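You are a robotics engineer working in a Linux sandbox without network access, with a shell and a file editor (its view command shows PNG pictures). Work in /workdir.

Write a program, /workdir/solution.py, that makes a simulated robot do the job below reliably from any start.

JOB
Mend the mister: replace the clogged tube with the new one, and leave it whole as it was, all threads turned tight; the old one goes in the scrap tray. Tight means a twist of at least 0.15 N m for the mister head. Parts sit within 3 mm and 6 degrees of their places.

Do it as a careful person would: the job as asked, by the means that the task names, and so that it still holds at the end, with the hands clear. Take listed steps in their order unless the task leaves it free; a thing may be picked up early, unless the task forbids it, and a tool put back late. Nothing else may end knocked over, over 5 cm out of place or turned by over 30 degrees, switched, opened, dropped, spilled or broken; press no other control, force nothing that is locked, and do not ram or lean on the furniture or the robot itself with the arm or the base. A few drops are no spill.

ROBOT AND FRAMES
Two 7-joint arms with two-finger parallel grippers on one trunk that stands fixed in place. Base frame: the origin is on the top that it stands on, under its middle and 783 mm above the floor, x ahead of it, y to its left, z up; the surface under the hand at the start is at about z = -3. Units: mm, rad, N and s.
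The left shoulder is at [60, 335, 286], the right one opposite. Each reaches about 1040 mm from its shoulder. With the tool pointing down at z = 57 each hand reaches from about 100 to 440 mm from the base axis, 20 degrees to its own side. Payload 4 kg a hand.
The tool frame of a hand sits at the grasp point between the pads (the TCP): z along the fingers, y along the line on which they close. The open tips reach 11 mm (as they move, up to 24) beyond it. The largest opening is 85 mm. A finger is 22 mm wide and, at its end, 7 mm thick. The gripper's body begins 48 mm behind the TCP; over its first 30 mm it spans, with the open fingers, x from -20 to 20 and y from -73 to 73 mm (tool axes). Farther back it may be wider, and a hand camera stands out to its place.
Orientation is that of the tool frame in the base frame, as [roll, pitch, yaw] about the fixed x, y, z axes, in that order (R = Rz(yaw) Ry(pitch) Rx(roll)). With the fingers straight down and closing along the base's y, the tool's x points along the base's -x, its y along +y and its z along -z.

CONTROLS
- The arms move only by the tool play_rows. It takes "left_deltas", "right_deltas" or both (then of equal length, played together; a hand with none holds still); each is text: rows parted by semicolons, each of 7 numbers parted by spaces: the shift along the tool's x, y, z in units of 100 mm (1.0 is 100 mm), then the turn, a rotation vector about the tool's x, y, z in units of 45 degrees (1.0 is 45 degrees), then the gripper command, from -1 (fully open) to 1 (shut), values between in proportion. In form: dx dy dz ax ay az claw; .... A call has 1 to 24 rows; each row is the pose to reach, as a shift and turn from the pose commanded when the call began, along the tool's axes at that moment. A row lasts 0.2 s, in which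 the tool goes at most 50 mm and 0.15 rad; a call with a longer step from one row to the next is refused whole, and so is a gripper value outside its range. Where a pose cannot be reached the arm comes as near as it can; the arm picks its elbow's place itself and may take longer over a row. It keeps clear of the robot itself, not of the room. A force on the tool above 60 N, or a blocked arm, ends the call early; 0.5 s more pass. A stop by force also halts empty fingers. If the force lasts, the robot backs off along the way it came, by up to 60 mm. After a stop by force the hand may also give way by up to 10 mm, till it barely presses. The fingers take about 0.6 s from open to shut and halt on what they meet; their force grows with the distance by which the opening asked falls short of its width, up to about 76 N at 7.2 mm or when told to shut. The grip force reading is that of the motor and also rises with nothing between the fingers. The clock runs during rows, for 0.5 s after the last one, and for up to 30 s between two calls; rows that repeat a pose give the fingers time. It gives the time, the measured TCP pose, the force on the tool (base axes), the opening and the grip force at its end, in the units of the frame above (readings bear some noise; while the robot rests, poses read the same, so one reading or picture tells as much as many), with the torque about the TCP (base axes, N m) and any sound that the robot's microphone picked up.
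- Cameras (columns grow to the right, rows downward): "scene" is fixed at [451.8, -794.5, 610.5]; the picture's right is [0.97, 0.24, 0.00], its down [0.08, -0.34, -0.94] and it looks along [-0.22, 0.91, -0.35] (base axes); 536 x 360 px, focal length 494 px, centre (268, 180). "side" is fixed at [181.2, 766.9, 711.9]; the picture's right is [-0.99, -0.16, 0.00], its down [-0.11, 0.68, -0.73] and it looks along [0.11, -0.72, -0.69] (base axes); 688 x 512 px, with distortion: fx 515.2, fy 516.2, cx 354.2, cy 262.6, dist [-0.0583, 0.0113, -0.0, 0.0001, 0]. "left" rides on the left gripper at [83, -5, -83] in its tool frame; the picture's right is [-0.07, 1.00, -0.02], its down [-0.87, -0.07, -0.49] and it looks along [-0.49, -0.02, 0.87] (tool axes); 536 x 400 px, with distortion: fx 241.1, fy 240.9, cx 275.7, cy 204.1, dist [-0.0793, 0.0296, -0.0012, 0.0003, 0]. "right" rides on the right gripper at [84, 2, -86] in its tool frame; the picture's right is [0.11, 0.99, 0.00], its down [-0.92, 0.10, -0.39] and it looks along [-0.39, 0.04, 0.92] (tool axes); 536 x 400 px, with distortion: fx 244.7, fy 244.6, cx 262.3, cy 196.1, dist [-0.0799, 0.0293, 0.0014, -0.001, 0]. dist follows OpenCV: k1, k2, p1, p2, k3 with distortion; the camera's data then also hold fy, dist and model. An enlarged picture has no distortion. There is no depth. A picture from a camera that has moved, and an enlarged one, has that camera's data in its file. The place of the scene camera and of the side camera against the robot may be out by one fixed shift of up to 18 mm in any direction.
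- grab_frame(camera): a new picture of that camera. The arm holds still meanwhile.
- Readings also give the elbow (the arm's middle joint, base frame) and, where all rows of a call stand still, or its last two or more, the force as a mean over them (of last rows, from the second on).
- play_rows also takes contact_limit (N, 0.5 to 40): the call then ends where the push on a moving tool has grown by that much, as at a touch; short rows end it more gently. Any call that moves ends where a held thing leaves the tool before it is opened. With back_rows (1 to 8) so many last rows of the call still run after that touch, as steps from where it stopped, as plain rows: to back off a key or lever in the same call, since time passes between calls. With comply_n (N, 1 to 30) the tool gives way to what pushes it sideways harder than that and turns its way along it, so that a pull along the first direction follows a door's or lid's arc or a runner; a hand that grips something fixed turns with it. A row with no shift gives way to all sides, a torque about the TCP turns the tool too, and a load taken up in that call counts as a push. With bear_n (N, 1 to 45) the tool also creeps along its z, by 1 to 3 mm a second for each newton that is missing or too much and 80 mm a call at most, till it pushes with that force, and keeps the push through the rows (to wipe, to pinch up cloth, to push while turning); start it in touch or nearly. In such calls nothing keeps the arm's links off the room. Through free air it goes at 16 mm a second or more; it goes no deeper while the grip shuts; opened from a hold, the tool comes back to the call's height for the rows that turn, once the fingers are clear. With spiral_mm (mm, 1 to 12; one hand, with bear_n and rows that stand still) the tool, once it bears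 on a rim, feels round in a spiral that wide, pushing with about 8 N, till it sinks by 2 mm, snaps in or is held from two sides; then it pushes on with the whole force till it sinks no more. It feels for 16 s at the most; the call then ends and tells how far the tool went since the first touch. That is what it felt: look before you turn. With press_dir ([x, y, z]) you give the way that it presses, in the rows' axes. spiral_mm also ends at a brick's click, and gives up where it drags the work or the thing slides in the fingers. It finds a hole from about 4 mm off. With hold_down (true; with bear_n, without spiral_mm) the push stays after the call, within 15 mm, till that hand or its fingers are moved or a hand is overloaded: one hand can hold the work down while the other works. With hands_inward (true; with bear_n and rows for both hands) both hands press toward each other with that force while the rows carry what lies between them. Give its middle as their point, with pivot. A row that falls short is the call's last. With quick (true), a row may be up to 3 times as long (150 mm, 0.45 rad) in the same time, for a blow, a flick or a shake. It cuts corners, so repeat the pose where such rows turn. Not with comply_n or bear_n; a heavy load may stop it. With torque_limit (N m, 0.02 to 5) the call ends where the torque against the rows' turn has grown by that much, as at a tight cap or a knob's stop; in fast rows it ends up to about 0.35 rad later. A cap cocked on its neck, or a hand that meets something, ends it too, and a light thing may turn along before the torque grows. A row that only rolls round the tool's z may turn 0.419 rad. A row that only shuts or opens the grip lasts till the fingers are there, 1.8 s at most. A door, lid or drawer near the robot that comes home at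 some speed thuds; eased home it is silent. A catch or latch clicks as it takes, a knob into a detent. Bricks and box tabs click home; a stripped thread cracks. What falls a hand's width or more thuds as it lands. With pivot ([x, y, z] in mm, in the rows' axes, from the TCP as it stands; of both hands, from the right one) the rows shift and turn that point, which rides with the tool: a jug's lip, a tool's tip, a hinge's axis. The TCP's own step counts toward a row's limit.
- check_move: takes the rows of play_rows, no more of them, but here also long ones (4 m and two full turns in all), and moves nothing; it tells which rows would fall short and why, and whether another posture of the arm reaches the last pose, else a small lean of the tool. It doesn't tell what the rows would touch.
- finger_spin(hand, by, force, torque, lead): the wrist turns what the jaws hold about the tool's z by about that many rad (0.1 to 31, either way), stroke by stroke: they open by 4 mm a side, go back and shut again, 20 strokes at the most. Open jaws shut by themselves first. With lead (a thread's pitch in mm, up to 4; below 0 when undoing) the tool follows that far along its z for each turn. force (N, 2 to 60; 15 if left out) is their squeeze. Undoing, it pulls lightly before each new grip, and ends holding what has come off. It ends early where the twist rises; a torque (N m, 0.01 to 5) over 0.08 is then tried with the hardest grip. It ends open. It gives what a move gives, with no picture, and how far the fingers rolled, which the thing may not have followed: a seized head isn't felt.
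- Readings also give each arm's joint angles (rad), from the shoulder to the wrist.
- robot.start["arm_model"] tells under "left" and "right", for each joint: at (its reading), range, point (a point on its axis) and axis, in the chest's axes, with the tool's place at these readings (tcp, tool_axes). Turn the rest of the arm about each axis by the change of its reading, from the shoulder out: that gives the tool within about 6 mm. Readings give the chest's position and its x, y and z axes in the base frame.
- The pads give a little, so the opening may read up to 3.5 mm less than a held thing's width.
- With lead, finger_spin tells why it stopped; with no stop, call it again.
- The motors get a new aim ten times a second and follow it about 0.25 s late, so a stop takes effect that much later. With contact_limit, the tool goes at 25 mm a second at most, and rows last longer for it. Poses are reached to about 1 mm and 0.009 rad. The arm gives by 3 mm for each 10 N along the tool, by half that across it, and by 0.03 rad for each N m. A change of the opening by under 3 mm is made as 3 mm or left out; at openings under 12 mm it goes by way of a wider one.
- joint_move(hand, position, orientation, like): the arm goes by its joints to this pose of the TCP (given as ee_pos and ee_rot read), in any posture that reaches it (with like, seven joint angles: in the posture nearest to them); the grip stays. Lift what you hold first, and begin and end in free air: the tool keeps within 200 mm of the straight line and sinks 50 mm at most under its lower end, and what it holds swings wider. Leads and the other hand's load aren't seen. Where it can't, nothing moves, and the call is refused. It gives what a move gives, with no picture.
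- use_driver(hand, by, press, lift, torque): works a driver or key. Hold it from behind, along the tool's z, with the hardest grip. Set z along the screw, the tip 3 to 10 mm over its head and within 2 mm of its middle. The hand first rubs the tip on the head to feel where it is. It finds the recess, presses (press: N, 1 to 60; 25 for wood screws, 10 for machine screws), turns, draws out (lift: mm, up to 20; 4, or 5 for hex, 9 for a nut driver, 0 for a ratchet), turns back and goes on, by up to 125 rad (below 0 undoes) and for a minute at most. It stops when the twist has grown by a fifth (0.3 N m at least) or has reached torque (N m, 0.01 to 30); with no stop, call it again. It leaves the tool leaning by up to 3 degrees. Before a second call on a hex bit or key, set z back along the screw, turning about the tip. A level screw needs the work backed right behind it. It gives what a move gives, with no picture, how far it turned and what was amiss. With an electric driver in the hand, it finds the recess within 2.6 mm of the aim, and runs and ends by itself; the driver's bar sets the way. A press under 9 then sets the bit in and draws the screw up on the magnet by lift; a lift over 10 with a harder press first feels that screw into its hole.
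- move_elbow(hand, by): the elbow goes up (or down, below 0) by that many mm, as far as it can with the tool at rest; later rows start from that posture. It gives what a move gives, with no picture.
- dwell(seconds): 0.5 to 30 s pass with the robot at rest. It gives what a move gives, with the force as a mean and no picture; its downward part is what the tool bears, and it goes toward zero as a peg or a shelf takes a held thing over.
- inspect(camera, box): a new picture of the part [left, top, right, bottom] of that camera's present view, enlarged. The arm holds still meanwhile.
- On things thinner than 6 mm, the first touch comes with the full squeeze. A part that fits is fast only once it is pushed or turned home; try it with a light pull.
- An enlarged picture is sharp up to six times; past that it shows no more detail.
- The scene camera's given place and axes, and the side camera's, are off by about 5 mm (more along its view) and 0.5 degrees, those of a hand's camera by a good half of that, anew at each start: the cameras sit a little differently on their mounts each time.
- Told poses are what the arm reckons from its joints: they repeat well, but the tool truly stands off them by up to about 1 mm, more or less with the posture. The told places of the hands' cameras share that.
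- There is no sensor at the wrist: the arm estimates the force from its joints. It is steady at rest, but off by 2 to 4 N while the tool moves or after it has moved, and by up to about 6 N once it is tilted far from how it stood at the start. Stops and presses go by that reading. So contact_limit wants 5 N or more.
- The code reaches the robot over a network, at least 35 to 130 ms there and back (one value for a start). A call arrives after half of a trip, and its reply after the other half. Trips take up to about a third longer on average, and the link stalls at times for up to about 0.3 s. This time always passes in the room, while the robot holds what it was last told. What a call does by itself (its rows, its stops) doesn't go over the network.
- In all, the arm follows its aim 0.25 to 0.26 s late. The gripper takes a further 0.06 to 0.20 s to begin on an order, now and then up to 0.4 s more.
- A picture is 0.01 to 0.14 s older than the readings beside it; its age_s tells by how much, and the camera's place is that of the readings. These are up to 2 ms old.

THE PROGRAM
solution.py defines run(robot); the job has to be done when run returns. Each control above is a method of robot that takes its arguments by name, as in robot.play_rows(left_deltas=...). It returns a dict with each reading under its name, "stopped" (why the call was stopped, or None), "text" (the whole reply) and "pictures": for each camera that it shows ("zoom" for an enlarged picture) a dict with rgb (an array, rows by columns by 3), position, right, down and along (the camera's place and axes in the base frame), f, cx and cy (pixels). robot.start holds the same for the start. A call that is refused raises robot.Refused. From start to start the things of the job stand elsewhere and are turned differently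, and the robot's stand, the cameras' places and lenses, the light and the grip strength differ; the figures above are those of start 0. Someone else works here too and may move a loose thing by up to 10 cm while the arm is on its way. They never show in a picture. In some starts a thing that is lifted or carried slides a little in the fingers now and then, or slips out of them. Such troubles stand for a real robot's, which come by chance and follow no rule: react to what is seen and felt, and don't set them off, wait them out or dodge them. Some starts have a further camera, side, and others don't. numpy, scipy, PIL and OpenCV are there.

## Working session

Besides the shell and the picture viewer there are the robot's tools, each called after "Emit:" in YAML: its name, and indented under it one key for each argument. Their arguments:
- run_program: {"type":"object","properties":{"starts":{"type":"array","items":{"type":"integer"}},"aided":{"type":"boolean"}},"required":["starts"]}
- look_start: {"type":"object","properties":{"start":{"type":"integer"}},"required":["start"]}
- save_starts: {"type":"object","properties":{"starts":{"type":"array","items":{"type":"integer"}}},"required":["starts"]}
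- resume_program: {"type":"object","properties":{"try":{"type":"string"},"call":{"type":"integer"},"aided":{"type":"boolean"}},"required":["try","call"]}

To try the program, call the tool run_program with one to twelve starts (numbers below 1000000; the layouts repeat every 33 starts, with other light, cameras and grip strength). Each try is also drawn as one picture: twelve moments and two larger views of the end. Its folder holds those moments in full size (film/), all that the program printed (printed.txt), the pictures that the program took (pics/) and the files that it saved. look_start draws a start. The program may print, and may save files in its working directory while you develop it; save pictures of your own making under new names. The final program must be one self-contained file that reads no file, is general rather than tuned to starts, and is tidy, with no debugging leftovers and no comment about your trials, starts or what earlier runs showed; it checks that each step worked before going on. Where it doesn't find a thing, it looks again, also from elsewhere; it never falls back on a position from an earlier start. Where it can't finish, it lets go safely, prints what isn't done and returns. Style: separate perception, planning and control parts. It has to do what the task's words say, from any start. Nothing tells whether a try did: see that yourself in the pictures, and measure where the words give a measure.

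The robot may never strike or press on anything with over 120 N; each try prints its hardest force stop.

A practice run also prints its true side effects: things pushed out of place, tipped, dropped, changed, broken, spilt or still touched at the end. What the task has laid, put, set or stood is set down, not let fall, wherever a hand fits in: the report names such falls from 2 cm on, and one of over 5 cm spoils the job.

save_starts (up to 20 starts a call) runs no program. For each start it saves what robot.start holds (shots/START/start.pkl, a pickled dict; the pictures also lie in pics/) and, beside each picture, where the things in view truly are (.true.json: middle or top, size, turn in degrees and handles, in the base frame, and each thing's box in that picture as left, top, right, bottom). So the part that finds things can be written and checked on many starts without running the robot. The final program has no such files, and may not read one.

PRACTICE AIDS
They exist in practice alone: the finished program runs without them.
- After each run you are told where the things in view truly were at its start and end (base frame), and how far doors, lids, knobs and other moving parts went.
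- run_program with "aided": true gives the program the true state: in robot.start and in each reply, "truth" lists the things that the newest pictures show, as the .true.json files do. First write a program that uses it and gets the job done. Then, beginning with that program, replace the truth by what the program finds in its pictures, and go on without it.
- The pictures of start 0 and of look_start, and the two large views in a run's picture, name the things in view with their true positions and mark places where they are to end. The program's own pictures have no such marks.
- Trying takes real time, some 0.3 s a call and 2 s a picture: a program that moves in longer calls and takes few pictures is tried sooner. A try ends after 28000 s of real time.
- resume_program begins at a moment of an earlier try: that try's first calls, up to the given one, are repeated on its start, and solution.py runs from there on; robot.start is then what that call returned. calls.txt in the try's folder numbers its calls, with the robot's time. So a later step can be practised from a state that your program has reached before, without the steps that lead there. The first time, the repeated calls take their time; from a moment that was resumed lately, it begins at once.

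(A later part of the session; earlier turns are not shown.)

```bash
cd /workdir && ls -la . src dev && cat src/0_geometry.py src/1_shapes.py
```

```text
.:
total 48
drwxr-xr-x  8 agent agent 4096 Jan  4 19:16 .
drwxr-xr-x 22 root  root  4096 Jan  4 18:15 ..
drwxr-xr-x  2 agent agent 4096 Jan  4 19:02 dev
-rw-r--r--  1 agent agent  626 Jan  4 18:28 mont.py
drwxr-xr-x  2 agent agent 4096 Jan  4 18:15 pics
drwxr-xr-x 11 agent agent 4096 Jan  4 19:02 runs
drwxr-xr-x 42 agent agent 4096 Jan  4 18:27 shots
-rw-r--r--  1 agent agent 6481 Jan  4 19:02 solution.py
drwxr-xr-x  2 agent agent 4096 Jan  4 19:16 src
drwxr-xr-x  3 agent agent 4096 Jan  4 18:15 start0
-rw-r--r--  1 agent agent  639 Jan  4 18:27 tab.py

dev:
total 52
drwxr-xr-x 2 agent agent 4096 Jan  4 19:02 .
drwxr-xr-x 8 agent agent 4096 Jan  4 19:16 ..
-rw-r--r-- 1 agent agent 4016 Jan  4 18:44 base.py
-rw-r--r-- 1 agent agent  872 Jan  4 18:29 e1.py
-rw-r--r-- 1 agent agent 1136 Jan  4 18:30 e2.py
-rw-r--r-- 1 agent agent 1233 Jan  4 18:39 e3.py
-rw-r--r-- 1 agent agent 1072 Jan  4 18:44 e4.py
-rw-r--r-- 1 agent agent 1340 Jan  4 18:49 e5.py
-rw-r--r-- 1 agent agent 1270 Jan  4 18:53 e6.py
-rw-r--r-- 1 agent agent  858 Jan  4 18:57 e7.py
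-rw-r--r-- 1 agent agent  646 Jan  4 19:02 e8.py
-rw-r--r-- 1 agent agent 1819 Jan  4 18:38 kin.py
-rw-r--r-- 1 agent agent 2364 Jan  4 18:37 vis.py

src:
total 44
drwxr-xr-x 2 agent agent  4096 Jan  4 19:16 .
drwxr-xr-x 8 agent agent  4096 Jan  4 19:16 ..
-rw-r--r-- 1 agent agent  2939 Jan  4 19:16 0_geometry.py
-rw-r--r-- 1 agent agent  7372 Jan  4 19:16 1_shapes.py
-rw-r--r-- 1 agent agent 16157 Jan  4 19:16 3_planning.py
-rw-r--r-- 1 agent agent  5927 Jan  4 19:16 4_control.py
"""Mend the mister: swap its clogged dip tube for the new one.

The right hand holds the bottle from the side.  The left hand unscrews the
head and stands it on the table, lays the clogged tube in the scrap tray, puts
the new tube in the bottle and screws the head on until it is tight.

Parts: geometry, shapes, perception, planning, control, the job.
Units are mm, rad and N; a pose is a 4 x 4 matrix in the base frame.
"""
from itertools import product

import cv2
import numpy as np
from scipy.sparse.csgraph import dijkstra
from scipy.spatial import ConvexHull
from scipy.spatial.distance import cdist
from scipy.spatial.transform import Rotation


class Trouble(Exception):
    """A step did not work out; it may be tried again."""


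# ================================================================== geometry

X, Y, Z = np.eye(3)
TURN = 2 * np.pi


def unit(v):
    return v / np.maximum(np.linalg.norm(v, axis=-1, keepdims=True), 1e-9)


def level(azimuth):
    """The level unit vector with this azimuth."""
    return np.array([np.cos(azimuth), np.sin(azimuth), 0.0])


def azimuth_of(v):
    return np.arctan2(v[1], v[0])


def pose(position=(0, 0, 0), turn=(0, 0, 0)):
    """The pose with this position and rotation vector."""
    result = np.eye(4)
    result[:3, :3] = cv2.Rodrigues(np.asarray(turn, float))[0]
    result[:3, 3] = position
    return result


def frame(position, y_axis, z_axis):
    """The pose with this position and these y and z axes."""
    result = np.eye(4)
    result[:3] = np.column_stack([np.cross(y_axis, z_axis), y_axis, z_axis, position])
    return result


def pointing(position, azimuth, dip):
    """A tool pose that points along an azimuth, dipping, with its camera above or ahead."""
    return frame(position, level(azimuth - np.pi / 2), level(azimuth) * np.cos(dip) - Z * np.sin(dip))


def shifted(start, shift):
    result = start.copy()
    result[..., :3, 3] += shift
    return result


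def place(where, points):
    """Points given in the frame of a pose (or of a stack of poses), in the outer frame."""
    return points @ np.swapaxes(where[..., :3, :3], -1, -2) + where[..., None, :3, 3]


def offset(start, end):
    """The shift and rotation vector from one pose to another, in the axes of the first."""
    step = np.linalg.inv(start) @ end
    return step[:3, 3], Rotation.from_matrix(step[:3, :3]).as_rotvec()


def apart(start, end):
    """The distance and the angle between two poses."""
    return tuple(np.linalg.norm(part) for part in offset(start, end))


def tilt_of(where):
    return np.arccos(np.clip(where[2, 2], -1, 1))


def straight(start, end, step, angle_step=0.12):
    """Evenly spaced poses from after the start up to the end."""
    shift, turn = offset(start, end)
    count = int(max(np.linalg.norm(shift) / step, np.linalg.norm(turn) / angle_step)) + 1
    return [start @ pose(shift * k / count, turn * k / count) for k in range(1, count + 1)]


# ==================================================================== shapes
# Nominal sizes.  The mister, its tubes and the holder share one scale, which is measured.

BOTTLE_RADIUS, BOTTLE_WALL_TOP = 29.0, 80.0
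HEAD_HEIGHT, HEAD_WIDTH, COLLAR_RADIUS = 60.0, 24.0, 18.0
HEAD_SEAT, PITCH, THREAD_TURNS = 115.0, 3.0, 2.2
THREAD_START = HEAD_SEAT + PITCH * THREAD_TURNS
TUBE_LENGTH, FLANGE_TOP, FLANGE_RADIUS, STUB_RADIUS, FILTER_RADIUS = 139.0, 121.0, 13.0, 6.0, 5.0
TUBE_SEAT, HOLDER_SEAT = 10.0, 5.7
TRAY_SIZE, TRAY_WALL, TRAY_FLOOR = (177.0, 67.0, 30.0), 3.5, 4.0


def lathe(*profile):
    """The corners of a solid of revolution with these (radius, height) rings."""
    angles = np.arange(36) * TURN / 36
    return np.array([(r * np.cos(a), r * np.sin(a), z) for r, z in profile for a in angles])


def slab(half_width, outline, bevel=0.0):
    """The corners of an (x, z) outline drawn out along y, with bevelled sides."""
    outline = np.array(outline, float)
    middle, half = (outline.max(0) + outline.min(0)) / 2, np.ptp(outline, axis=0) / 2
    layers = [(half_width - bevel, outline), (half_width, middle + (outline - middle) * (1 - bevel / half))]
    return np.array([(x, side * y, z) for y, layer in layers for x, z in layer for side in (-1, 1)])


class Piece:
    """A convex, evenly coloured piece of a thing, with sample points along its edges."""

    def __init__(self, colour, corners):
        hull = ConvexHull(corners)
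        self.colour, self.corners = colour, corners[hull.vertices]
        self.planes = np.unique(hull.equations.round(5), axis=0)
        random = np.random.default_rng(0)
        samples = []
        for face, k in product(range(len(hull.simplices)), range(3)):
            other = hull.neighbors[face, k]
            normals = hull.equations[[face, other], :3]
            if other > face and normals[0] @ normals[1] < 1 - 1e-6:
                a, b = corners[np.delete(hull.simplices[face], k)]
                length = np.linalg.norm(b - a)
                samples += [(a + (b - a) * t / length, (b - a) / length, *normals)
                            for t in np.arange(random.uniform(0, 1.5), length, 1.5)]
        self.points, self.tangents, *self.normals = np.array(samples).transpose(1, 0, 2)


class Shape:
    """Convex pieces for seeing a thing, and balls (x, y, z, radius) for keeping clear of it."""

    def __init__(self, pieces, balls):
        self.pieces = [Piece(*piece) for piece in pieces]
        self.balls = np.array(balls, float)


def bottle_shape():
    return Shape([("green", lathe((26.5, 0), (29, 2.5), (29, 80), (27.3, 86), (14, 110))),
                  ("green", lathe((14, 109), (14.2, 128)))],
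                 [(0, 0, z, 30) for z in range(5, 81, 15)] + [(0, 0, 104, 18), (0, 0, 116, 16)])


def head_shape():
    shroud = [(37, 60), (39, 58), (39, 42), (13, 36), (-14, 36), (-20, 37.5), (-22, 40.5), (-13, 58), (-8, 60)]
    return Shape([("white", lathe((17.8, 0), (17.8, 19), (17.3, 23.5))),
                  ("white", lathe((11, 23), (11, 37))),
                  ("white", slab(12, shroud, 1.2)),
                  ("green", slab(8, [(38, 43), (50.5, 43), (51.5, 44), (51.5, 58), (50.5, 59), (38, 59)], 1)),
                  ("green", slab(5, [(24, 41), (33.5, 42), (44, 7), (40, 6)]))],
                 [(0, 0, 15, 21), (-8, 0, 46, 16), (10, 0, 48, 16), (28, 0, 49, 16), (44, 0, 51, 12),
                  (33, 0, 29, 8), (38, 0, 18, 7), (41, 0, 10, 6)])


def tube_shape(colour):
    return Shape([(colour, lathe((3.2, 0), (5, 2), (5, 10), (2.6, 13))),
                  (colour, lathe((2.5, 12), (2.5, 97))),
                  (colour, lathe((3, 96), (9, 105.5), (9, 118.5))),
                  (colour, lathe((13, 118), (13, 121))),
                  (colour, lathe((6, 120.5), (6, 136.5), (4.6, 139)))],
                 [(0, 0, z, 5) for z in range(5, 100, 9)] + [(0, 0, 108, 9), (0, 0, 119, 13), (0, 0, 133, 6)])


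def holder_shape():
    return Shape([("tan", lathe((24, 0), (24, 84), (22, 86)))], [(0, 0, z, 26) for z in range(6, 77, 14)])


def tray_shape(length, width, height):
    x, y, r = length / 2, width / 2, TRAY_WALL / 2 + 0.5
    rim = [(along, side * (y - r)) for along in np.linspace(r - x, x - r, 26) for side in (-1, 1)]
    rim += [(side * (x - r), across) for across in np.linspace(r - y, y - r, 14)[1:-1] for side in (-1, 1)]
    shape = Shape([("red", slab(y, [(-x, 0), (x, 0), (x, height), (-x, height)]))],
                  [(*point, height - r, r) for point in rim])
    shape.size = np.array([length, width, height])
    return shape


class Thing:
    """A shape at a scale, and where it is believed to be (None while that is not known)."""

    def __init__(self, name, shape, scale=1.0, where=None):
        self.name, self.shape, self.scale, self.pose = name, shape, scale, where

    @property
    def position(self):
        return self.pose[:3, 3]

    def at_height(self, height):
        """The thing's own frame, moved up its axis by a nominal height."""
        return self.pose @ pose(Z * height * self.scale)

    def balls(self, where):
        balls = self.shape.balls * self.scale
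        return np.column_stack([place(where, balls[:, :3]), balls[:, 3]])


class Scene:
    """What is known of the table and of the things of the job."""

    def __init__(self):
        self.table = -5.0
        self.bottle = Thing("bottle", bottle_shape())
        self.head = Thing("mister head", head_shape())
        self.old_tube = Thing("clogged tube", tube_shape("brown"))
        self.new_tube = Thing("new tube", tube_shape("white"))
        self.holder = Thing("tube holder", holder_shape())
        self.tray = Thing("scrap tray", tray_shape(*TRAY_SIZE))
        self.bare_spots = np.zeros((0, 3))

    @property
    def scale(self):
        return self.bottle.scale

    @scale.setter
    def scale(self, value):
        for thing in (self.bottle, self.head, self.old_tube, self.new_tube, self.holder):
            thing.scale = value

    def known(self):
        things = (self.bottle, self.head, self.old_tube, self.new_tube, self.holder, self.tray)
        return [thing for thing in things if thing.pose is not None]


def finger_reach(opening):
    """How far the finger tips reach beyond the TCP at an opening."""
    return np.sqrt(57.0 ** 2 - (opening / 2 - 5.5) ** 2) - 32.6


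def finger_balls(opening):
    """Balls that cover the fingers' pads, in the tool frame."""
    tip, y = finger_reach(opening), opening / 2
    one = [(x, y + 3.5, tip - back, 4) for x in (-7.5, 0, 7.5) for back in (3.5, 11, 19, 27, 35)]
    one += [(0, y + 7, tip - back, 7) for back in (14, 24, 34)]
    return np.array([(x, side * y, z, r) for x, y, z, r in one for side in (-1, 1)])


def gripper_balls(opening):
    """Balls that cover the finger links, the gripper's body and its cameras, in the tool frame."""
    tip, y = finger_reach(opening), opening / 2
    link = [(y + 8, tip - 45), *np.linspace((y + 22, tip - 50), (54 + opening / 10, -66 - opening / 5), 4)]
    half = [(x, *point, 10) for point in link for x in (-10, 10)] + [(0, 22, -70, 24), (60, 25, -148, 26)]
    middle = [(85, 0, -97, 21), (55, 0, -112, 14), (-40, 0, -88, 19), (-40, 0, -104, 19)]
    middle += [(0, 0, -back, 42) for back in (120, 145, 175, 205, 240, 275)]
    return np.array([(x, side * y, z, r) for x, y, z, r in half for side in (-1, 1)] + middle)
```

```bash
cd /workdir && cat src/3_planning.py src/4_control.py
```

```text
# ================================================================== planning

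LOW_CLUTTER, TALL_CLUTTER = 30.0, 100.0
WANTED_GAP, TRAVEL_GAP = 25.0, 15.0
HOVER = 65.0


class Arm:
    """The kinematics of one arm.  All methods work on stacks of postures."""

    def __init__(self, start, side):
        model = start["arm_model"][side]
        chest = frame(start["chest position"], *np.array(start["chest axes"])[1:])
        self.zero = np.array(model["at"])
        self.low, self.high = np.array(model["range"]).T
        self.points = place(chest, np.array(model["point"]))
        self.axes = unit(np.array(model["axis"]) @ chest[:3, :3].T)
        tool_turn = Rotation.from_matrix(np.array(model["tool_axes"]).T).as_rotvec()
        self.tool = chest @ pose(model["tcp"], tool_turn)
        self.skews = [np.cross(np.eye(3), axis) for axis in self.axes]
        self.shoulder = self.points[1]
        self.column = np.array([(*self.points[0, :2], z, 52) for z in range(15, 230, 30)] + [(*self.shoulder, 72)])

    def forward(self, q):
        """The tool poses, and a point on each joint's axis, and the axes."""
        moved = np.tile(np.eye(4), (len(q), 1, 1))
        points, axes = [], []
        for angle, point, axis, skew in zip((q - self.zero).T[..., None, None], self.points, self.axes, self.skews):
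            points.append(moved[:, :3, :3] @ point + moved[:, :3, 3])
            axes.append(moved[:, :3, :3] @ axis)
            moved[:, :3, :3] = moved[:, :3, :3] @ (np.eye(3) + np.sin(angle) * skew + (1 - np.cos(angle)) * (skew @ skew))
            moved[:, :3, 3] = points[-1] - moved[:, :3, :3] @ point
        return moved @ self.tool, np.stack(points, 1), np.stack(axes, 1)

    def solve(self, goals, q, steps, free=np.ones(7)):
        """Least-motion steps toward the goals; gives the postures and which of them got there."""
        for _ in range(steps):
            tools, points, axes = self.forward(q)
            turns = Rotation.from_matrix(goals[:, :3, :3] @ tools[:, :3, :3].transpose(0, 2, 1)).as_rotvec()
            error = np.hstack([(goals[:, :3, 3] - tools[:, :3, 3]) / 300, turns])
            rates = np.concatenate([np.cross(axes, tools[:, None, :3, 3] - points) / 300, axes], 2) * free[:, None]
            step = (rates @ np.linalg.solve(rates.transpose(0, 2, 1) @ rates + 1e-3 * np.eye(6), error[..., None]))[..., 0]
            q = q + step / np.maximum(1, np.abs(step).max(1, keepdims=True) / 0.6)
        return q, np.linalg.norm(error, axis=1) < 4e-3

    def margin(self, q):
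        """How far each joint is from the nearer end of its range."""
        return np.minimum(q - self.low, self.high - q)

    def postures(self, goals):
        """Elbow-up postures that reach the goals, and the index of the goal that each one reaches."""
        wrists = goals[:, :3, 3] - goals[:, :3, 2] * np.linalg.norm(self.tool[:3, 3] - self.points[5])
        heading = azimuth_of((wrists - self.shoulder).T) * self.axes[0, 2]
        q = np.tile([0, 0.6, 0, 1.8, 0, 0.8, 0], (len(goals), 1))
        q[:, 0] = heading
        held_swing = np.array([1, 1, 0, 1, 1, 1, 1.0])
        turned = self.forward(q)[0]
        turned[:, :3, :3] = goals[:, :3, :3]
        turned[:, :3, 3] = self.forward(q)[1][:, 5] + goals[:, :3, 3] - wrists
        q = self.solve(turned, q, 10, np.array([0, 0, 0, 0, 1, 1, 1.0]))[0]
        q = self.solve(goals, q, 8, held_swing)[0]
        flipped = q * [1, 1, 1, 1, 1, -1, 1] + [0, 0, 0, 0, np.pi, 0, np.pi]
        q = np.vstack([wrist + swing * np.eye(7)[2] for wrist in (q, flipped) for swing in (0, -0.6, 0.6)])
        index = np.arange(len(q)) % len(goals)
        q, reached = self.solve(goals[index], q, 8, held_swing)
        q = (q + np.pi) % TURN - np.pi
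        reached &= self.margin(q).min(1) > 0.01
        return q[reached], index[reached]

    def follow(self, q, routes):
        """The postures that rows take from q along the routes, and which routes can be followed."""
        trail, possible = [], np.ones(len(q), bool)
        for goals in routes.transpose(1, 0, 2, 3):
            q, reached = self.solve(goals, q, 4)
            possible &= reached & (self.margin(q).min(1) > 0.01)
            trail.append(q)
        return np.stack(trail, 1), possible

    def links(self, points):
        """Ball centres along the upper arm and the forearm."""
        upper = np.linspace(points[:, 1], points[:, 3], 9, axis=1)[:, 1:]
        return upper, np.linspace(points[:, 3], points[:, 5], 8, axis=1)[:, 1:]


class Room:
    """The space that the arms may use: over the table, around the things of the job."""

    MAST = np.array([(0, 0, 30, 55), (0, 0, 85, 55), (55, 0, 110, 38), (-60, 0, 110, 40)]
                    + [(30 - 0.24 * z, 0, z, 30) for z in range(150, 800, 50)], float)

    def __init__(self, scene):
        self.scene = scene
        self.far = self.left = np.inf
        self.right = -np.inf

    def enclose(self):
        """Bound the space by the things: furniture or a wall may stand not far beyond them."""
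        scene = self.scene
        self.far = max(thing.position[0] for thing in scene.known()) + 270
        self.left = max(scene.tray.balls(scene.tray.pose)[:, 1].max() + 35, scene.holder.position[1] + 95)
        self.right = scene.bottle.position[1] - 130

    def admit(self, thing):
        """Widen the space to a thing that now stands near or beyond its bounds."""
        reach = thing.balls(thing.pose)[:, :2]
        self.far = max(self.far, reach[:, 0].max() + 50)
        self.left = max(self.left, reach[:, 1].max() + 50)
        self.right = min(self.right, reach[:, 1].min() - 60)

    def gaps(self, centres, radii, floor):
        """The least gaps of stacks of balls to the table, to piles beside the work and to the bounds."""
        x, y, z = np.moveaxis(centres, -1, 0)
        height = z - self.scene.table
        pile = np.stack([380 - x, y - self.right, height - TALL_CLUTTER])
        pile = np.linalg.norm(np.maximum(pile, 0), axis=0)
        return [(gap - radii).min(1) for gap in (height - floor, pile, np.maximum(self.left - y, 170 - x), self.far - x)]


class Planner:
    """Chooses poses and ways for one hand, with its load, while all else stands still."""

    def __init__(self, room, hand, other, opening=None, ignore=(), load=None):
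        self.room, self.arm, self.q = room, hand.arm, hand.q
        opening = hand.width if opening is None else opening
        thing, grasp = load or (hand.held, hand.grasp)
        low = [finger_balls(opening)] + ([thing.balls(grasp)] if thing else [])
        self.balls = np.vstack([gripper_balls(opening)] + low)
        self.floor = np.where(np.arange(len(self.balls)) < len(gripper_balls(opening)), LOW_CLUTTER, -8.0)
        links = np.hstack(other.arm.links(other.arm.forward(other.q[None])[1]))[0]
        other_hand = np.vstack([gripper_balls(other.width), finger_balls(other.width)[::3]])
        other_hand[:, :3] = place(other.pose, other_hand[:, :3])
        groups = [np.vstack([other_hand, np.column_stack([links, np.full(len(links), 50)])]),
                  np.vstack([Room.MAST, hand.arm.column, other.arm.column])]
        groups += [t.balls(t.pose) for t in room.scene.known() if t is not thing and t not in ignore]
        self.groups = groups

    def ball_gaps(self, centres, radii, floor, groups):
        gaps = self.room.gaps(centres, radii, floor)
        for group in groups:
            nearest = [(cdist(part, group[:, :3]) - group[:, 3]).min(1)
                       for part in np.array_split(centres.reshape(-1, 3), 1 + centres.size // 12000)]
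            gaps.append((np.concatenate(nearest).reshape(len(centres), -1) - radii).min(1))
        return np.stack(gaps, 1)

    def hand_gaps(self, tools):
        """For each tool pose, the hand's gap to each kind of obstacle."""
        return self.ball_gaps(place(tools, self.balls[:, :3]), self.balls[:, 3], self.floor, self.groups)

    def link_gaps(self, q):
        """For each posture, the gaps of the arm's links to the obstacles and to its own hand."""
        tools, points, _ = self.arm.forward(q)
        upper, fore = self.arm.links(points)
        balls = self.balls[self.balls[:, 3] > 4]
        own = np.linalg.norm(place(tools, balls[:, :3])[:, None] - upper[:, :5, None], axis=-1) - balls[:, 3] - 50
        return np.hstack([self.ball_gaps(fore, 48, LOW_CLUTTER, self.groups),
                          self.ball_gaps(upper, 50, TALL_CLUTTER, self.groups[:1]), own.min((1, 2))[:, None]])

    def gaps(self, q):
        return np.hstack([self.hand_gaps(self.arm.forward(q)[0]), self.link_gaps(q)])

    @staticmethod
    def crowding(gaps, count):
        """The cost of the narrowest gaps along each of so many routes; infinite for a collision."""
        gaps = gaps.reshape(count, -1, gaps.shape[1]).min(1)
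        cost = 6 * (np.maximum(0, 1 - gaps / WANTED_GAP) ** 3).sum(1)
        return np.where(gaps.min(1) > 0, cost, np.inf)

    def rate(self, routes, bias=0.0, wrist=None, most=120):
        """The cost of each route (a row of tool poses), and the best posture in which to begin it."""
        routes = np.array(routes)
        base = bias + self.crowding(self.hand_gaps(routes.reshape(-1, 4, 4)), len(routes))
        costs, postures = np.full(len(routes), np.inf), np.zeros((len(routes), 7))
        order = np.argsort(base)[:np.isfinite(base).sum()]
        for first in range(0, len(order), most):
            batch = order[first:first + most]
            if base[batch[0]] > costs.min():
                break
            q, index = self.arm.postures(routes[batch, 0])
            near, reached = self.arm.solve(routes[batch, 0], np.tile(self.q, (len(batch), 1)), 4)
            q, index = np.vstack([q, near[reached]]), np.concatenate([batch[index], batch[reached]])
            if not len(q):
                continue
            trail, possible = self.arm.follow(q, routes[index])
            cost = base[index] + self.crowding(self.link_gaps(trail.reshape(-1, 7)), len(q))
            cost += 3 * (np.maximum(0, 1 - self.arm.margin(trail).min(1) / 0.3) ** 2).sum(1)
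            cost += 0.5 * q[:, 2] ** 2 + np.abs(q - self.q) @ [0.3, 0.3, 0.3, 0.3, 0.3, 0.3, 0.1]
            if wrist is not None:
                cost += 0.4 * np.abs(q[:, 6] - wrist)
            for k in np.flatnonzero(possible):
                if cost[k] < costs[index[k]]:
                    costs[index[k]], postures[index[k]] = cost[k], q[k]
        return costs, postures

    def choose(self, routes, what, **options):
        """The index of the best route and the posture in which to begin it."""
        if len(routes):
            costs, postures = self.rate(routes, **options)
            if np.isfinite(costs.min()):
                return costs.argmin(), postures[costs.argmin()]
        raise Trouble(f"there is no room to {what}")

    def gaps_to_keep(self, goal):
        """The gaps to keep on a way to the goal: the travel gap, or less where its ends have less."""
        return np.minimum(TRAVEL_GAP, self.gaps(np.array([self.q, goal])).min(0) - 2)

    def way(self, goal):
        """Postures from the present one to the goal, with a clear straight joint move between each two."""
        keep = self.gaps_to_keep(goal)
        random = np.random.default_rng(int(np.abs(self.q).sum() * 1e3))
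        for count, spread in ((0, 0), (80, 0.2), (120, 0.45), (160, 0.8)):
            nodes = np.array([self.q, goal])
            if count:
                extra = self.q + (goal - self.q) * random.uniform(-0.1, 1.1, (count, 1)) + random.normal(0, spread, (count, 7))
                nodes = np.vstack([nodes, extra[(self.arm.margin(extra).min(1) > 0.08) & (self.gaps(extra) > keep + 3).all(1)]])
            lengths = cdist(nodes, nodes, w=[1, 2, 1, 1.5, 0.7, 0.7, 0.15]) + 0.15
            checked = set()
            for _ in range(250):
                distance, previous = dijkstra(lengths, indices=1, return_predecessors=True)
                if np.isinf(distance[0]):
                    break
                chain = [0]
                while chain[-1] != 1:
                    chain.append(previous[chain[-1]])
                for a, b in zip(chain, chain[1:]):
                    if (a, b) not in checked and not (self.gaps(joint_line(nodes[a], nodes[b], 0.06)) > keep).all():
                        lengths[a, b] = lengths[b, a] = 0
                        break
                    checked.add((a, b))
                else:
                    return nodes[chain]
        raise Trouble("there is no clear way for the arm")

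    def as_rows(self, way):
        """The way as tool poses for rows, or None where rows would lead the arm into another posture."""
        dense = np.vstack([joint_line(a, b, 0.01) for a, b in zip(way, way[1:])])
        tools, points, _ = self.arm.forward(dense)
        rows = [tools[0]]
        for tool, following in zip(tools[1:], tools[2:]):
            distance, angle = apart(rows[-1], following)
            if distance > 32 or angle > 0.12:
                rows.append(tool)
        rows = np.array(rows[1:] + [tools[-1]])
        (trail,), (possible,) = self.arm.follow(self.q[None], rows[None])
        elbow_off = np.linalg.norm(self.arm.forward(trail[-1:])[1][0, 3] - points[-1, 3])
        margin = np.minimum(0.15, self.arm.margin(way).min(0) - 0.02)
        faithful = elbow_off < 45 and np.abs(trail[-1] - way[-1])[4:].max() < 0.3 and (self.arm.margin(trail) > margin).all()
        smooth = np.abs(np.diff(np.vstack([self.q, trail]), axis=0)).max() < 0.3
        return rows if possible and faithful and smooth and (self.gaps(trail) > self.gaps_to_keep(way[-1]) - 2).all() else None


def joint_line(start, end, step):
    return np.linspace(start, end, 2 + int(np.abs(end - start).max() / step))


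def through(*poses):
    """A route through these poses, with a pose halfway between each two."""
    halves = [shifted(a, (b[:3, 3] - a[:3, 3]) / 2) for a, b in zip(poses, poses[1:])]
    return [poses[0]] + [step for pair in zip(halves, poses[1:]) for step in pair]


def backed(tool, distance):
    return tool @ pose(-Z * distance)


def bottle_grips(bottle):
    """Side grips on the bottle, nearly level so that the head can swing past the hand's camera."""
    for azimuth, dip in product(np.radians(np.arange(55, 141, 5)), np.radians([12, 14, 16])):
        grip = pointing(bottle.position + Z * (BOTTLE_WALL_TOP * bottle.scale - 7) - 6 * level(azimuth), azimuth, dip)
        wrist = backed(grip, 300)[:3, 3]
        yield grip, shifted(grip, 8 * Z - HOVER * level(azimuth)), abs(wrist[0] - 240) / 100 + 25 * (dip - np.radians(12))


def shroud_grips(head):
    """The two grips from above on the head's flat sides, as tool poses in the head's frame."""
    height = (HEAD_HEIGHT - 21) * head.scale + finger_reach(HEAD_WIDTH)
    return [frame(Z * height, side * Y, -Z) for side in (-1, 1)]


def stub_grip(tube, lean):
    """A grip on a tube's stub, as a tool pose in its frame; a positive lean turns the camera toward its tip."""
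    along = -Z * np.cos(lean) - X * np.sin(lean)
    tips = Z * (FLANGE_TOP * tube.scale + 3.0 + 11 * abs(np.sin(lean))) - X * 5 * np.sin(lean)
    return frame(tips - along * finger_reach(2 * STUB_RADIUS), -Y, along)


def spins(where, count):
    """A pose turned about its own z in so many even steps."""
    return [where @ pose(turn=Z * TURN * k / count) for k in range(count)]


def tray_lays(tray, tube, up):
    """Poses of a tube lying in the tray with its own direction `up` about upward, each with a cost."""
    room, length = tray.shape.size[0] - 2 * TRAY_WALL, TUBE_LENGTH * tube.scale
    own = pose(turn=-Z * azimuth_of(up))
    for end, slope, roll in product((0, np.pi), np.radians([5, 8, 11, 14, 18]), np.radians([0, -15, 15, -30, 30])):
        heading = level(azimuth_of(tray.pose[:3, 0]) + end)
        tip = tray.position - heading * (room / 2 - min(10, (room - length) / 2))
        tip += Z * (TRAY_FLOOR + FILTER_RADIUS * tube.scale + 2)
        lay = frame(tip, np.cross(heading, Z), heading * np.cos(slope) + Z * np.sin(slope))
        yield lay @ pose(turn=Z * roll) @ own, 60 * slope ** 2 + abs(roll)


# =================================================================== control

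FULL_OPENING = 85.0


class Link:
    """The robot, with its newest readings."""

    def __init__(self, robot):
        self.robot, self.readings = robot, robot.start

    def call(self, control, **arguments):
        try:
            reply = getattr(self.robot, control)(**arguments)
        except self.robot.Refused as refusal:
            raise Trouble(f"{control} was refused: {refusal}") from refusal
        if "left_ee_pos" in reply:
            self.readings = reply
        return reply


class Hand:
    """Moves one hand and keeps track of what it holds."""

    def __init__(self, link, side):
        self.link, self.side = link, side
        self.arm = Arm(link.robot.start, side)
        self.aim = self.pose
        self.opening = self.width
        self.held = self.grasp = None

    def reading(self, name):
        return np.array(self.link.readings[f"{self.side}_{name}"], float)

    @property
    def pose(self):
        return pose(self.reading("ee_pos"), Rotation.from_euler("xyz", self.reading("ee_rot")).as_rotvec())

    @property
    def height(self):
        return self.reading("ee_pos")[2]

    @property
    def q(self):
        return self.reading("joint angles")

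    @property
    def width(self):
        return float(self.reading("grip_width"))

    def take(self, thing):
        """Note that the hand holds the thing, as that stands now."""
        self.held, self.grasp = thing, np.linalg.inv(self.pose) @ thing.pose

    def carry_along(self):
        """Move the held thing's pose along with the hand, or report that it is gone."""
        thing = self.held
        if thing:
            thing.pose = self.pose @ self.grasp
            if self.width < 3:
                self.held = self.grasp = None
                raise Trouble(f"the {thing.name} slipped out of the fingers")

    def follow(self, poses, **limits):
        """Play the poses as rows.  Gives why the hand stopped early, or None."""
        for first in range(0, len(poses), 24):
            part = poses[first:first + 24]
            claw = np.clip(1 - 2 * self.opening / FULL_OPENING, -1, 1)
            rows = [(*shift / 100, *turn / (np.pi / 4), claw) for shift, turn in (offset(self.aim, p) for p in part)]
            text = "; ".join(" ".join(f"{value:.5f}" for value in row) for row in rows)
            reply = self.link.call("play_rows", **{f"{self.side}_deltas": text}, **limits)
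            stopped = reply["stopped"] or ("out of reach" if "out of reach" in reply["text"] else None)
            self.aim = self.pose if stopped else part[-1]
            self.carry_along()
            if stopped:
                return stopped
        return None

    def move(self, goal, step=25.0):
        """Go straight to a pose through free air."""
        stopped = self.follow(straight(self.aim, goal, step))
        if stopped:
            raise Trouble(f"the {self.side} hand was stopped: {stopped}")

    def feel(self, goal, step=5.0, force=8.0):
        """Go straight toward a pose and stop at a touch.  Tells whether it stopped."""
        return bool(self.follow(straight(self.aim, goal, step, 0.04), contact_limit=force))

    def settle(self, goal):
        """Go to a pose in free air, and take out what the measured pose then lacks."""
        self.move(goal)
        distance, angle = apart(self.pose, goal)
        if distance > 0.8 or angle > 0.012:
            self.aim = self.pose
            self.move(goal)

    def roll(self, angle, step, pitch=0.0, **limits):
        """Roll about the tool's z, advancing like a screw of this pitch."""
        count = int(abs(angle) / step) + 1
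        angles = np.linspace(0, angle, count + 1)[1:]
        return self.follow([self.aim @ pose(Z * pitch * a / TURN, Z * a) for a in angles], **limits)

    def roll_room(self, sense):
        """How far the tool can roll in this sense before its wrist nears the end of its range."""
        q, angle = self.q[None], 0.0
        start = self.arm.forward(q)[0][0]
        while angle < TURN + 0.5:
            q, reached = self.arm.solve((start @ pose(turn=Z * sense * (angle + 0.1)))[None], q, 3)
            if not reached[0] or sense * q[0, 6] > self.arm.high[6] - 0.2 or self.arm.margin(q)[0, :6].min() < 0.005:
                break
            angle += 0.1
        return angle

    def set_opening(self, opening):
        self.opening = opening
        self.follow([self.aim] * 3)

    def release(self, opening):
        self.held = self.grasp = None
        self.set_opening(opening)

    def swing(self, goal):
        """Go by the joints to a posture, in stretches that stay near a straight line."""
        line = joint_line(self.q, goal, 0.05)
        tools = self.arm.forward(line)[0]
        track = tools[:, :3, 3]
        bulge = np.linalg.norm(track - np.linspace(track[0], track[-1], len(track)), axis=1).max()
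        if bulge > 120 or track[:, 2].min() < track[[0, -1], 2].min() - 30:
            self.swing(line[len(line) // 2])
            self.swing(goal)
            return
        reply = self.link.call("joint_move", hand=self.side, position=track[-1].tolist(), like=goal.tolist(),
                               orientation=Rotation.from_matrix(tools[-1, :3, :3]).as_euler("xyz").tolist())
        self.aim = self.pose if reply["stopped"] else tools[-1]
        self.carry_along()
        if reply["stopped"]:
            raise Trouble(f"the {self.side} arm was stopped: {reply['stopped']}")

    def travel(self, planner, goal):
        """Go to a posture along a clear way."""
        way = planner.way(goal)
        rows = planner.as_rows(way)
        if rows is None:
            for posture in way[1:]:
                self.swing(posture)
        else:
            stopped = self.follow(rows)
            if stopped:
                raise Trouble(f"the {self.side} arm was stopped: {stopped}")
```

```bash
cd /workdir && cat dev/base.py dev/vis.py tab.py mont.py; ls runs; ls shots/0 shots/0/pics
```

```text
import numpy as np, cv2
from scipy.spatial.transform import Rotation as Rot

def rotv(v): return Rot.from_rotvec(v).as_matrix()
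def logr(R): return Rot.from_matrix(R).as_rotvec()
def unit(v): v=np.asarray(v,float); return v/np.linalg.norm(v)
def Rz(a): return rotv([0,0,a])
DOWN=np.array([[-1.,0,0],[0,1,0],[0,0,-1]])
def aim(az,dip):
    """tool pointing to azimuth az, dip below level; camera (tool x) up"""
    z=np.array([np.cos(az)*np.cos(dip),np.sin(az)*np.cos(dip),-np.sin(dip)])
    y=np.array([np.sin(az),-np.cos(az),0.])
    return np.column_stack([np.cross(y,z),y,z])
class Bot:
    def __init__(s,robot):
        s.r=robot; s.last=robot.start; s.truth={}
        s.claw={h:(-1. if robot.start[h+'_grip_width']>83 else 1.) for h in('left','right')} if 'left_grip_width' in robot.start else {}
        s.note(robot.start)
    def note(s,r):
        if 'left_ee_pos' in r: s.last=r
        for t in r.get('truth',[]) or []: s.truth[t['name']]=t
        return r
    def pose(s,h): return np.array(s.last[h+'_ee_pos']),Rot.from_euler('xyz',s.last[h+'_ee_rot']).as_matrix()
    def show(s,h,tag=''):
        r=s.last
        print(tag,h,'t',r['t'],r[h+'_ee_pos'],r[h+'_ee_rot'],'F',r[h+'_contact_force'],'M',r[h+'_moment'],'w',r[h+'_grip_width'],'g',r[h+'_gripper_force'],'q',r[h+'_joint angles'],'stop',r['stopped'], [l for l in r['text'].split('\n') if not l.startswith(('left_','right_','chest','t:'))])
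    def rows(s,h,rows,**k):
        txt='; '.join(' '.join('%.5f'%x for x in list(np.array(r[:3])/100)+list(np.array(r[3:6])/(np.pi/4))+[r[6]]) for r in rows)
        return s.note(s.r.play_rows(**{h+'_deltas':txt},**k))
    def move(s,h,p=None,R=None,step=35,astep=0.13,**k):
        while True:
            p0,R0=s.pose(h)
            if p is None: p=p0
            if R is None: R=R0
            d=R0.T@(np.array(p)-p0); a=logr(R0.T@R)
            n=max(1,int(np.ceil(max(np.linalg.norm(d)/step,np.linalg.norm(a)/astep))))
            m=min(n,24)
            r=s.rows(h,[[*(d*i/n),*(a*i/n),s.claw[h]] for i in range(1,m+1)],**k)
            if m==n or r['stopped']: return r
    def grip(s,h,w):
        s.claw[h]=float(np.clip(1-2*w/85,-1,1))
        return s.rows(h,[[0,0,0,0,0,0,s.claw[h]]]*3)
    def jmove(s,h,p,R,like=None):
        k={} if like is None else {'like':[float(x) for x in like]}
        return s.note(s.r.joint_move(hand=h,position=[float(x) for x in p],orientation=[float(x) for x in Rot.from_matrix(R).as_euler('xyz')],**k))
    def zoom(s,cam,P,size):
        pic=s.note(s.r.grab_frame(camera=cam))['pictures'][cam] if cam in('left','right') or cam not in getattr(s,'fixed',{}) else s.fixed[cam]
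        if cam in('scene','side'):
            s.fixed=getattr(s,'fixed',{}); s.fixed[cam]=pic
        u,v=project(pic,P); d=np.dot(np.array(P)-pic['position'],pic['along']); h=size/2*pic['f']/d
        H,W=pic['rgb'].shape[:2]
        box=[int(max(0,u-h)),int(max(0,v-h)),int(min(W,u+h)),int(min(H,v+h))]
        try: return s.note(s.r.inspect(camera=cam,box=box))['pictures']['zoom']
        except Exception as e: print('zoom fail',cam,box,e)
def project(pic,P):
    d=np.asarray(P,float)-np.asarray(pic['position'])
    z=d@np.asarray(pic['along']); x=d@np.asarray(pic['right'])/z; y=d@np.asarray(pic['down'])/z
    if pic.get('dist') is not None:
        k1,k2,p1,p2,k3=pic['dist']; r2=x*x+y*y; g=1+r2*(k1+r2*(k2+r2*k3))
        x,y=x*g+2*p1*x*y+p2*(r2+2*x*x),y*g+p1*(r2+2*y*y)+2*p2*x*y
    return np.stack([pic['cx']+pic['f']*x,pic['cy']+pic.get('fy',pic['f'])*y],-1)
def tr(b,*names):
    for n in names:
        t=b.truth.get(n)
        if t: print('    ',n,t['centre'],t['size'],t['yaw'],t['tilt'],t['foot_top_z'])
def brief(s,h,tag=''):
    r=s.last
    print(tag,h[0],r[h+'_ee_pos'],'yaw %.2f'%r[h+'_ee_rot'][2],'F',r[h+'_contact_force'],'M',r[h+'_moment'],'w',r[h+'_grip_width'],'g',r[h+'_gripper_force'],'q7',r[h+'_joint angles'][6],[l for l in r['text'].split('\n') if not l.startswith(('left_','right_','chest','t:','left joints','right joints'))])
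Bot.brief=brief
import json,sys,numpy as np,cv2
sys.path.insert(0,'/workdir/dev')
from base import *
def load(f):
    p=json.load(open(f.replace('.png','.json'))); p['rgb']=cv2.imread(f)[:,:,::-1].copy()
    for k in('position','right','down','along'): p[k]=np.array(p[k])
    return p
def grid(p,o,a,b,ra,rb,step=20,k=2,gamma=0.6):
    im=cv2.resize(p['rgb'],None,fx=k,fy=k,interpolation=cv2.INTER_CUBIC)
    im=(255*(im/255.)**gamma).astype(np.uint8)
    o=np.array(o,float); ov=im.copy()
    P=lambda x,y:tuple(np.round((project(p,o+x*np.array(a)+y*np.array(b)))*k-0.5).astype(int))
    for x in np.arange(ra[0],ra[1]+.1,step):
        cv2.line(ov,P(x,rb[0]),P(x,rb[1]),(255,255,0) if x else (255,0,0),1,cv2.LINE_AA)
    for y in np.arange(rb[0],rb[1]+.1,step):
        cv2.line(ov,P(ra[0],y),P(ra[1],y),(255,255,0) if y else (255,0,0),1,cv2.LINE_AA)
    im=cv2.addWeighted(im,.65,ov,.35,0)
    for x in np.arange(ra[0],ra[1]+.1,step): cv2.putText(im,'%d'%x,P(x,rb[1]),0,.4,(255,255,0))
    for y in np.arange(rb[0],rb[1]+.1,step): cv2.putText(im,'%d'%y,P(ra[1],y),0,.4,(255,255,0))
    return im
def save(ims,f,cols=2):
    H=max(i.shape[0] for i in ims);W=max(i.shape[1] for i in ims)
    M=np.zeros((H*((len(ims)+cols-1)//cols),W*cols,3),np.uint8)
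    for k,i in enumerate(ims): M[k//cols*H:k//cols*H+i.shape[0],k%cols*W:k%cols*W+i.shape[1]]=i
    cv2.imwrite(f,M[:,:,::-1])
def ortho(p,z,xr=(-100,800),yr=(-500,850),k=0.5):
    xs=np.arange(xr[1],xr[0],-1/k); ys=np.arange(yr[1],yr[0],-1/k)
    Y,X=np.meshgrid(ys,xs); P=np.stack([X,Y,np.full_like(X,z)],-1)
    d=P-p['position']; ok=(d@p['along'])>0.5*np.linalg.norm(d,axis=-1)
    uv=project(p,P)-0.5; uv[~ok]=-100
    im=cv2.remap(p['rgb'],uv[...,0].astype('f4'),uv[...,1].astype('f4'),cv2.INTER_LINEAR)
    im=(255*(im/255.)**.7).astype(np.uint8); ov=im.copy()
    for x in range(xr[0],xr[1],100): cv2.line(ov,(0,int((xr[1]-x)*k)),(9999,int((xr[1]-x)*k)),(255,255,0)); cv2.putText(im,str(x),(0,int((xr[1]-x)*k)),0,.4,(255,0,0))
    for y in range(yr[0],yr[1],100): cv2.line(ov,(int((yr[1]-y)*k),0),(int((yr[1]-y)*k),9999),(255,255,0)); cv2.putText(im,str(y),(int((yr[1]-y)*k),12),0,.4,(255,0,0))
    return cv2.addWeighted(im,.8,ov,.2,0)
def truth(s):
    import glob
    th={}
    for f in glob.glob(f'/workdir/shots/{s}/pics/*.true.json'):
        for t in json.load(open(f))['things']: th[t['name']]=t
    return th
import json,pickle,glob
for s in range(40):
    d=pickle.load(open(f'shots/{s}/start.pkl','rb'))
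    th={}
    for f in glob.glob(f'shots/{s}/pics/*.true.json'):
        for t in json.load(open(f))['things']: th[t['name']]=t
    print(s, list(d['pictures']), d['left_ee_pos'], d['right_ee_pos'])
    for n in ['mister bottle','mister head','new tube','tube holder','scrap tray']:
        t=th.get(n)
        if t: print('    ',n,t['centre'],t['size'],t['yaw'],t['tilt'],t['foot_top_z'])
    print('    ',[(n,t.get('centre')) for n,t in th.items() if n not in ['mister bottle','mister head','new tube','tube holder','scrap tray','scrap']])
import sys
from PIL import Image, ImageDraw
def mont(files,out,cols=3,w=None):
    ims=[Image.open(f).convert('RGB') for f in files]
    if w: ims=[i.resize((w,int(i.height*w/i.width)),Image.LANCZOS) for i in ims]
    W=max(i.width for i in ims);H=max(i.height for i in ims)
    rows=(len(ims)+cols-1)//cols
    M=Image.new('RGB',(W*cols,H*rows))
    for k,i in enumerate(ims):
        d=ImageDraw.Draw(i); d.text((2,2),'/'.join(files[k].split('/')[-3:]),fill=(255,255,0))
        M.paste(i,((k%cols)*W,(k//cols)*H))
    M.save(out)
if __name__=='__main__':
    a=sys.argv[1:]
    mont(a[3:],a[0],int(a[1]),int(a[2]) or None)
003_start0
004_start0
005_start0
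006_start0
007_start0
008_start0
009_start0
010_start0
011_start0
shots/0:
pics
start.pkl

shots/0/pics:
000_left.json
000_left.png
000_left.true.json
000_right.json
000_right.png
000_right.true.json
000_scene.json
000_scene.png
000_scene.true.json
000_side.json
000_side.png
000_side.true.json
```

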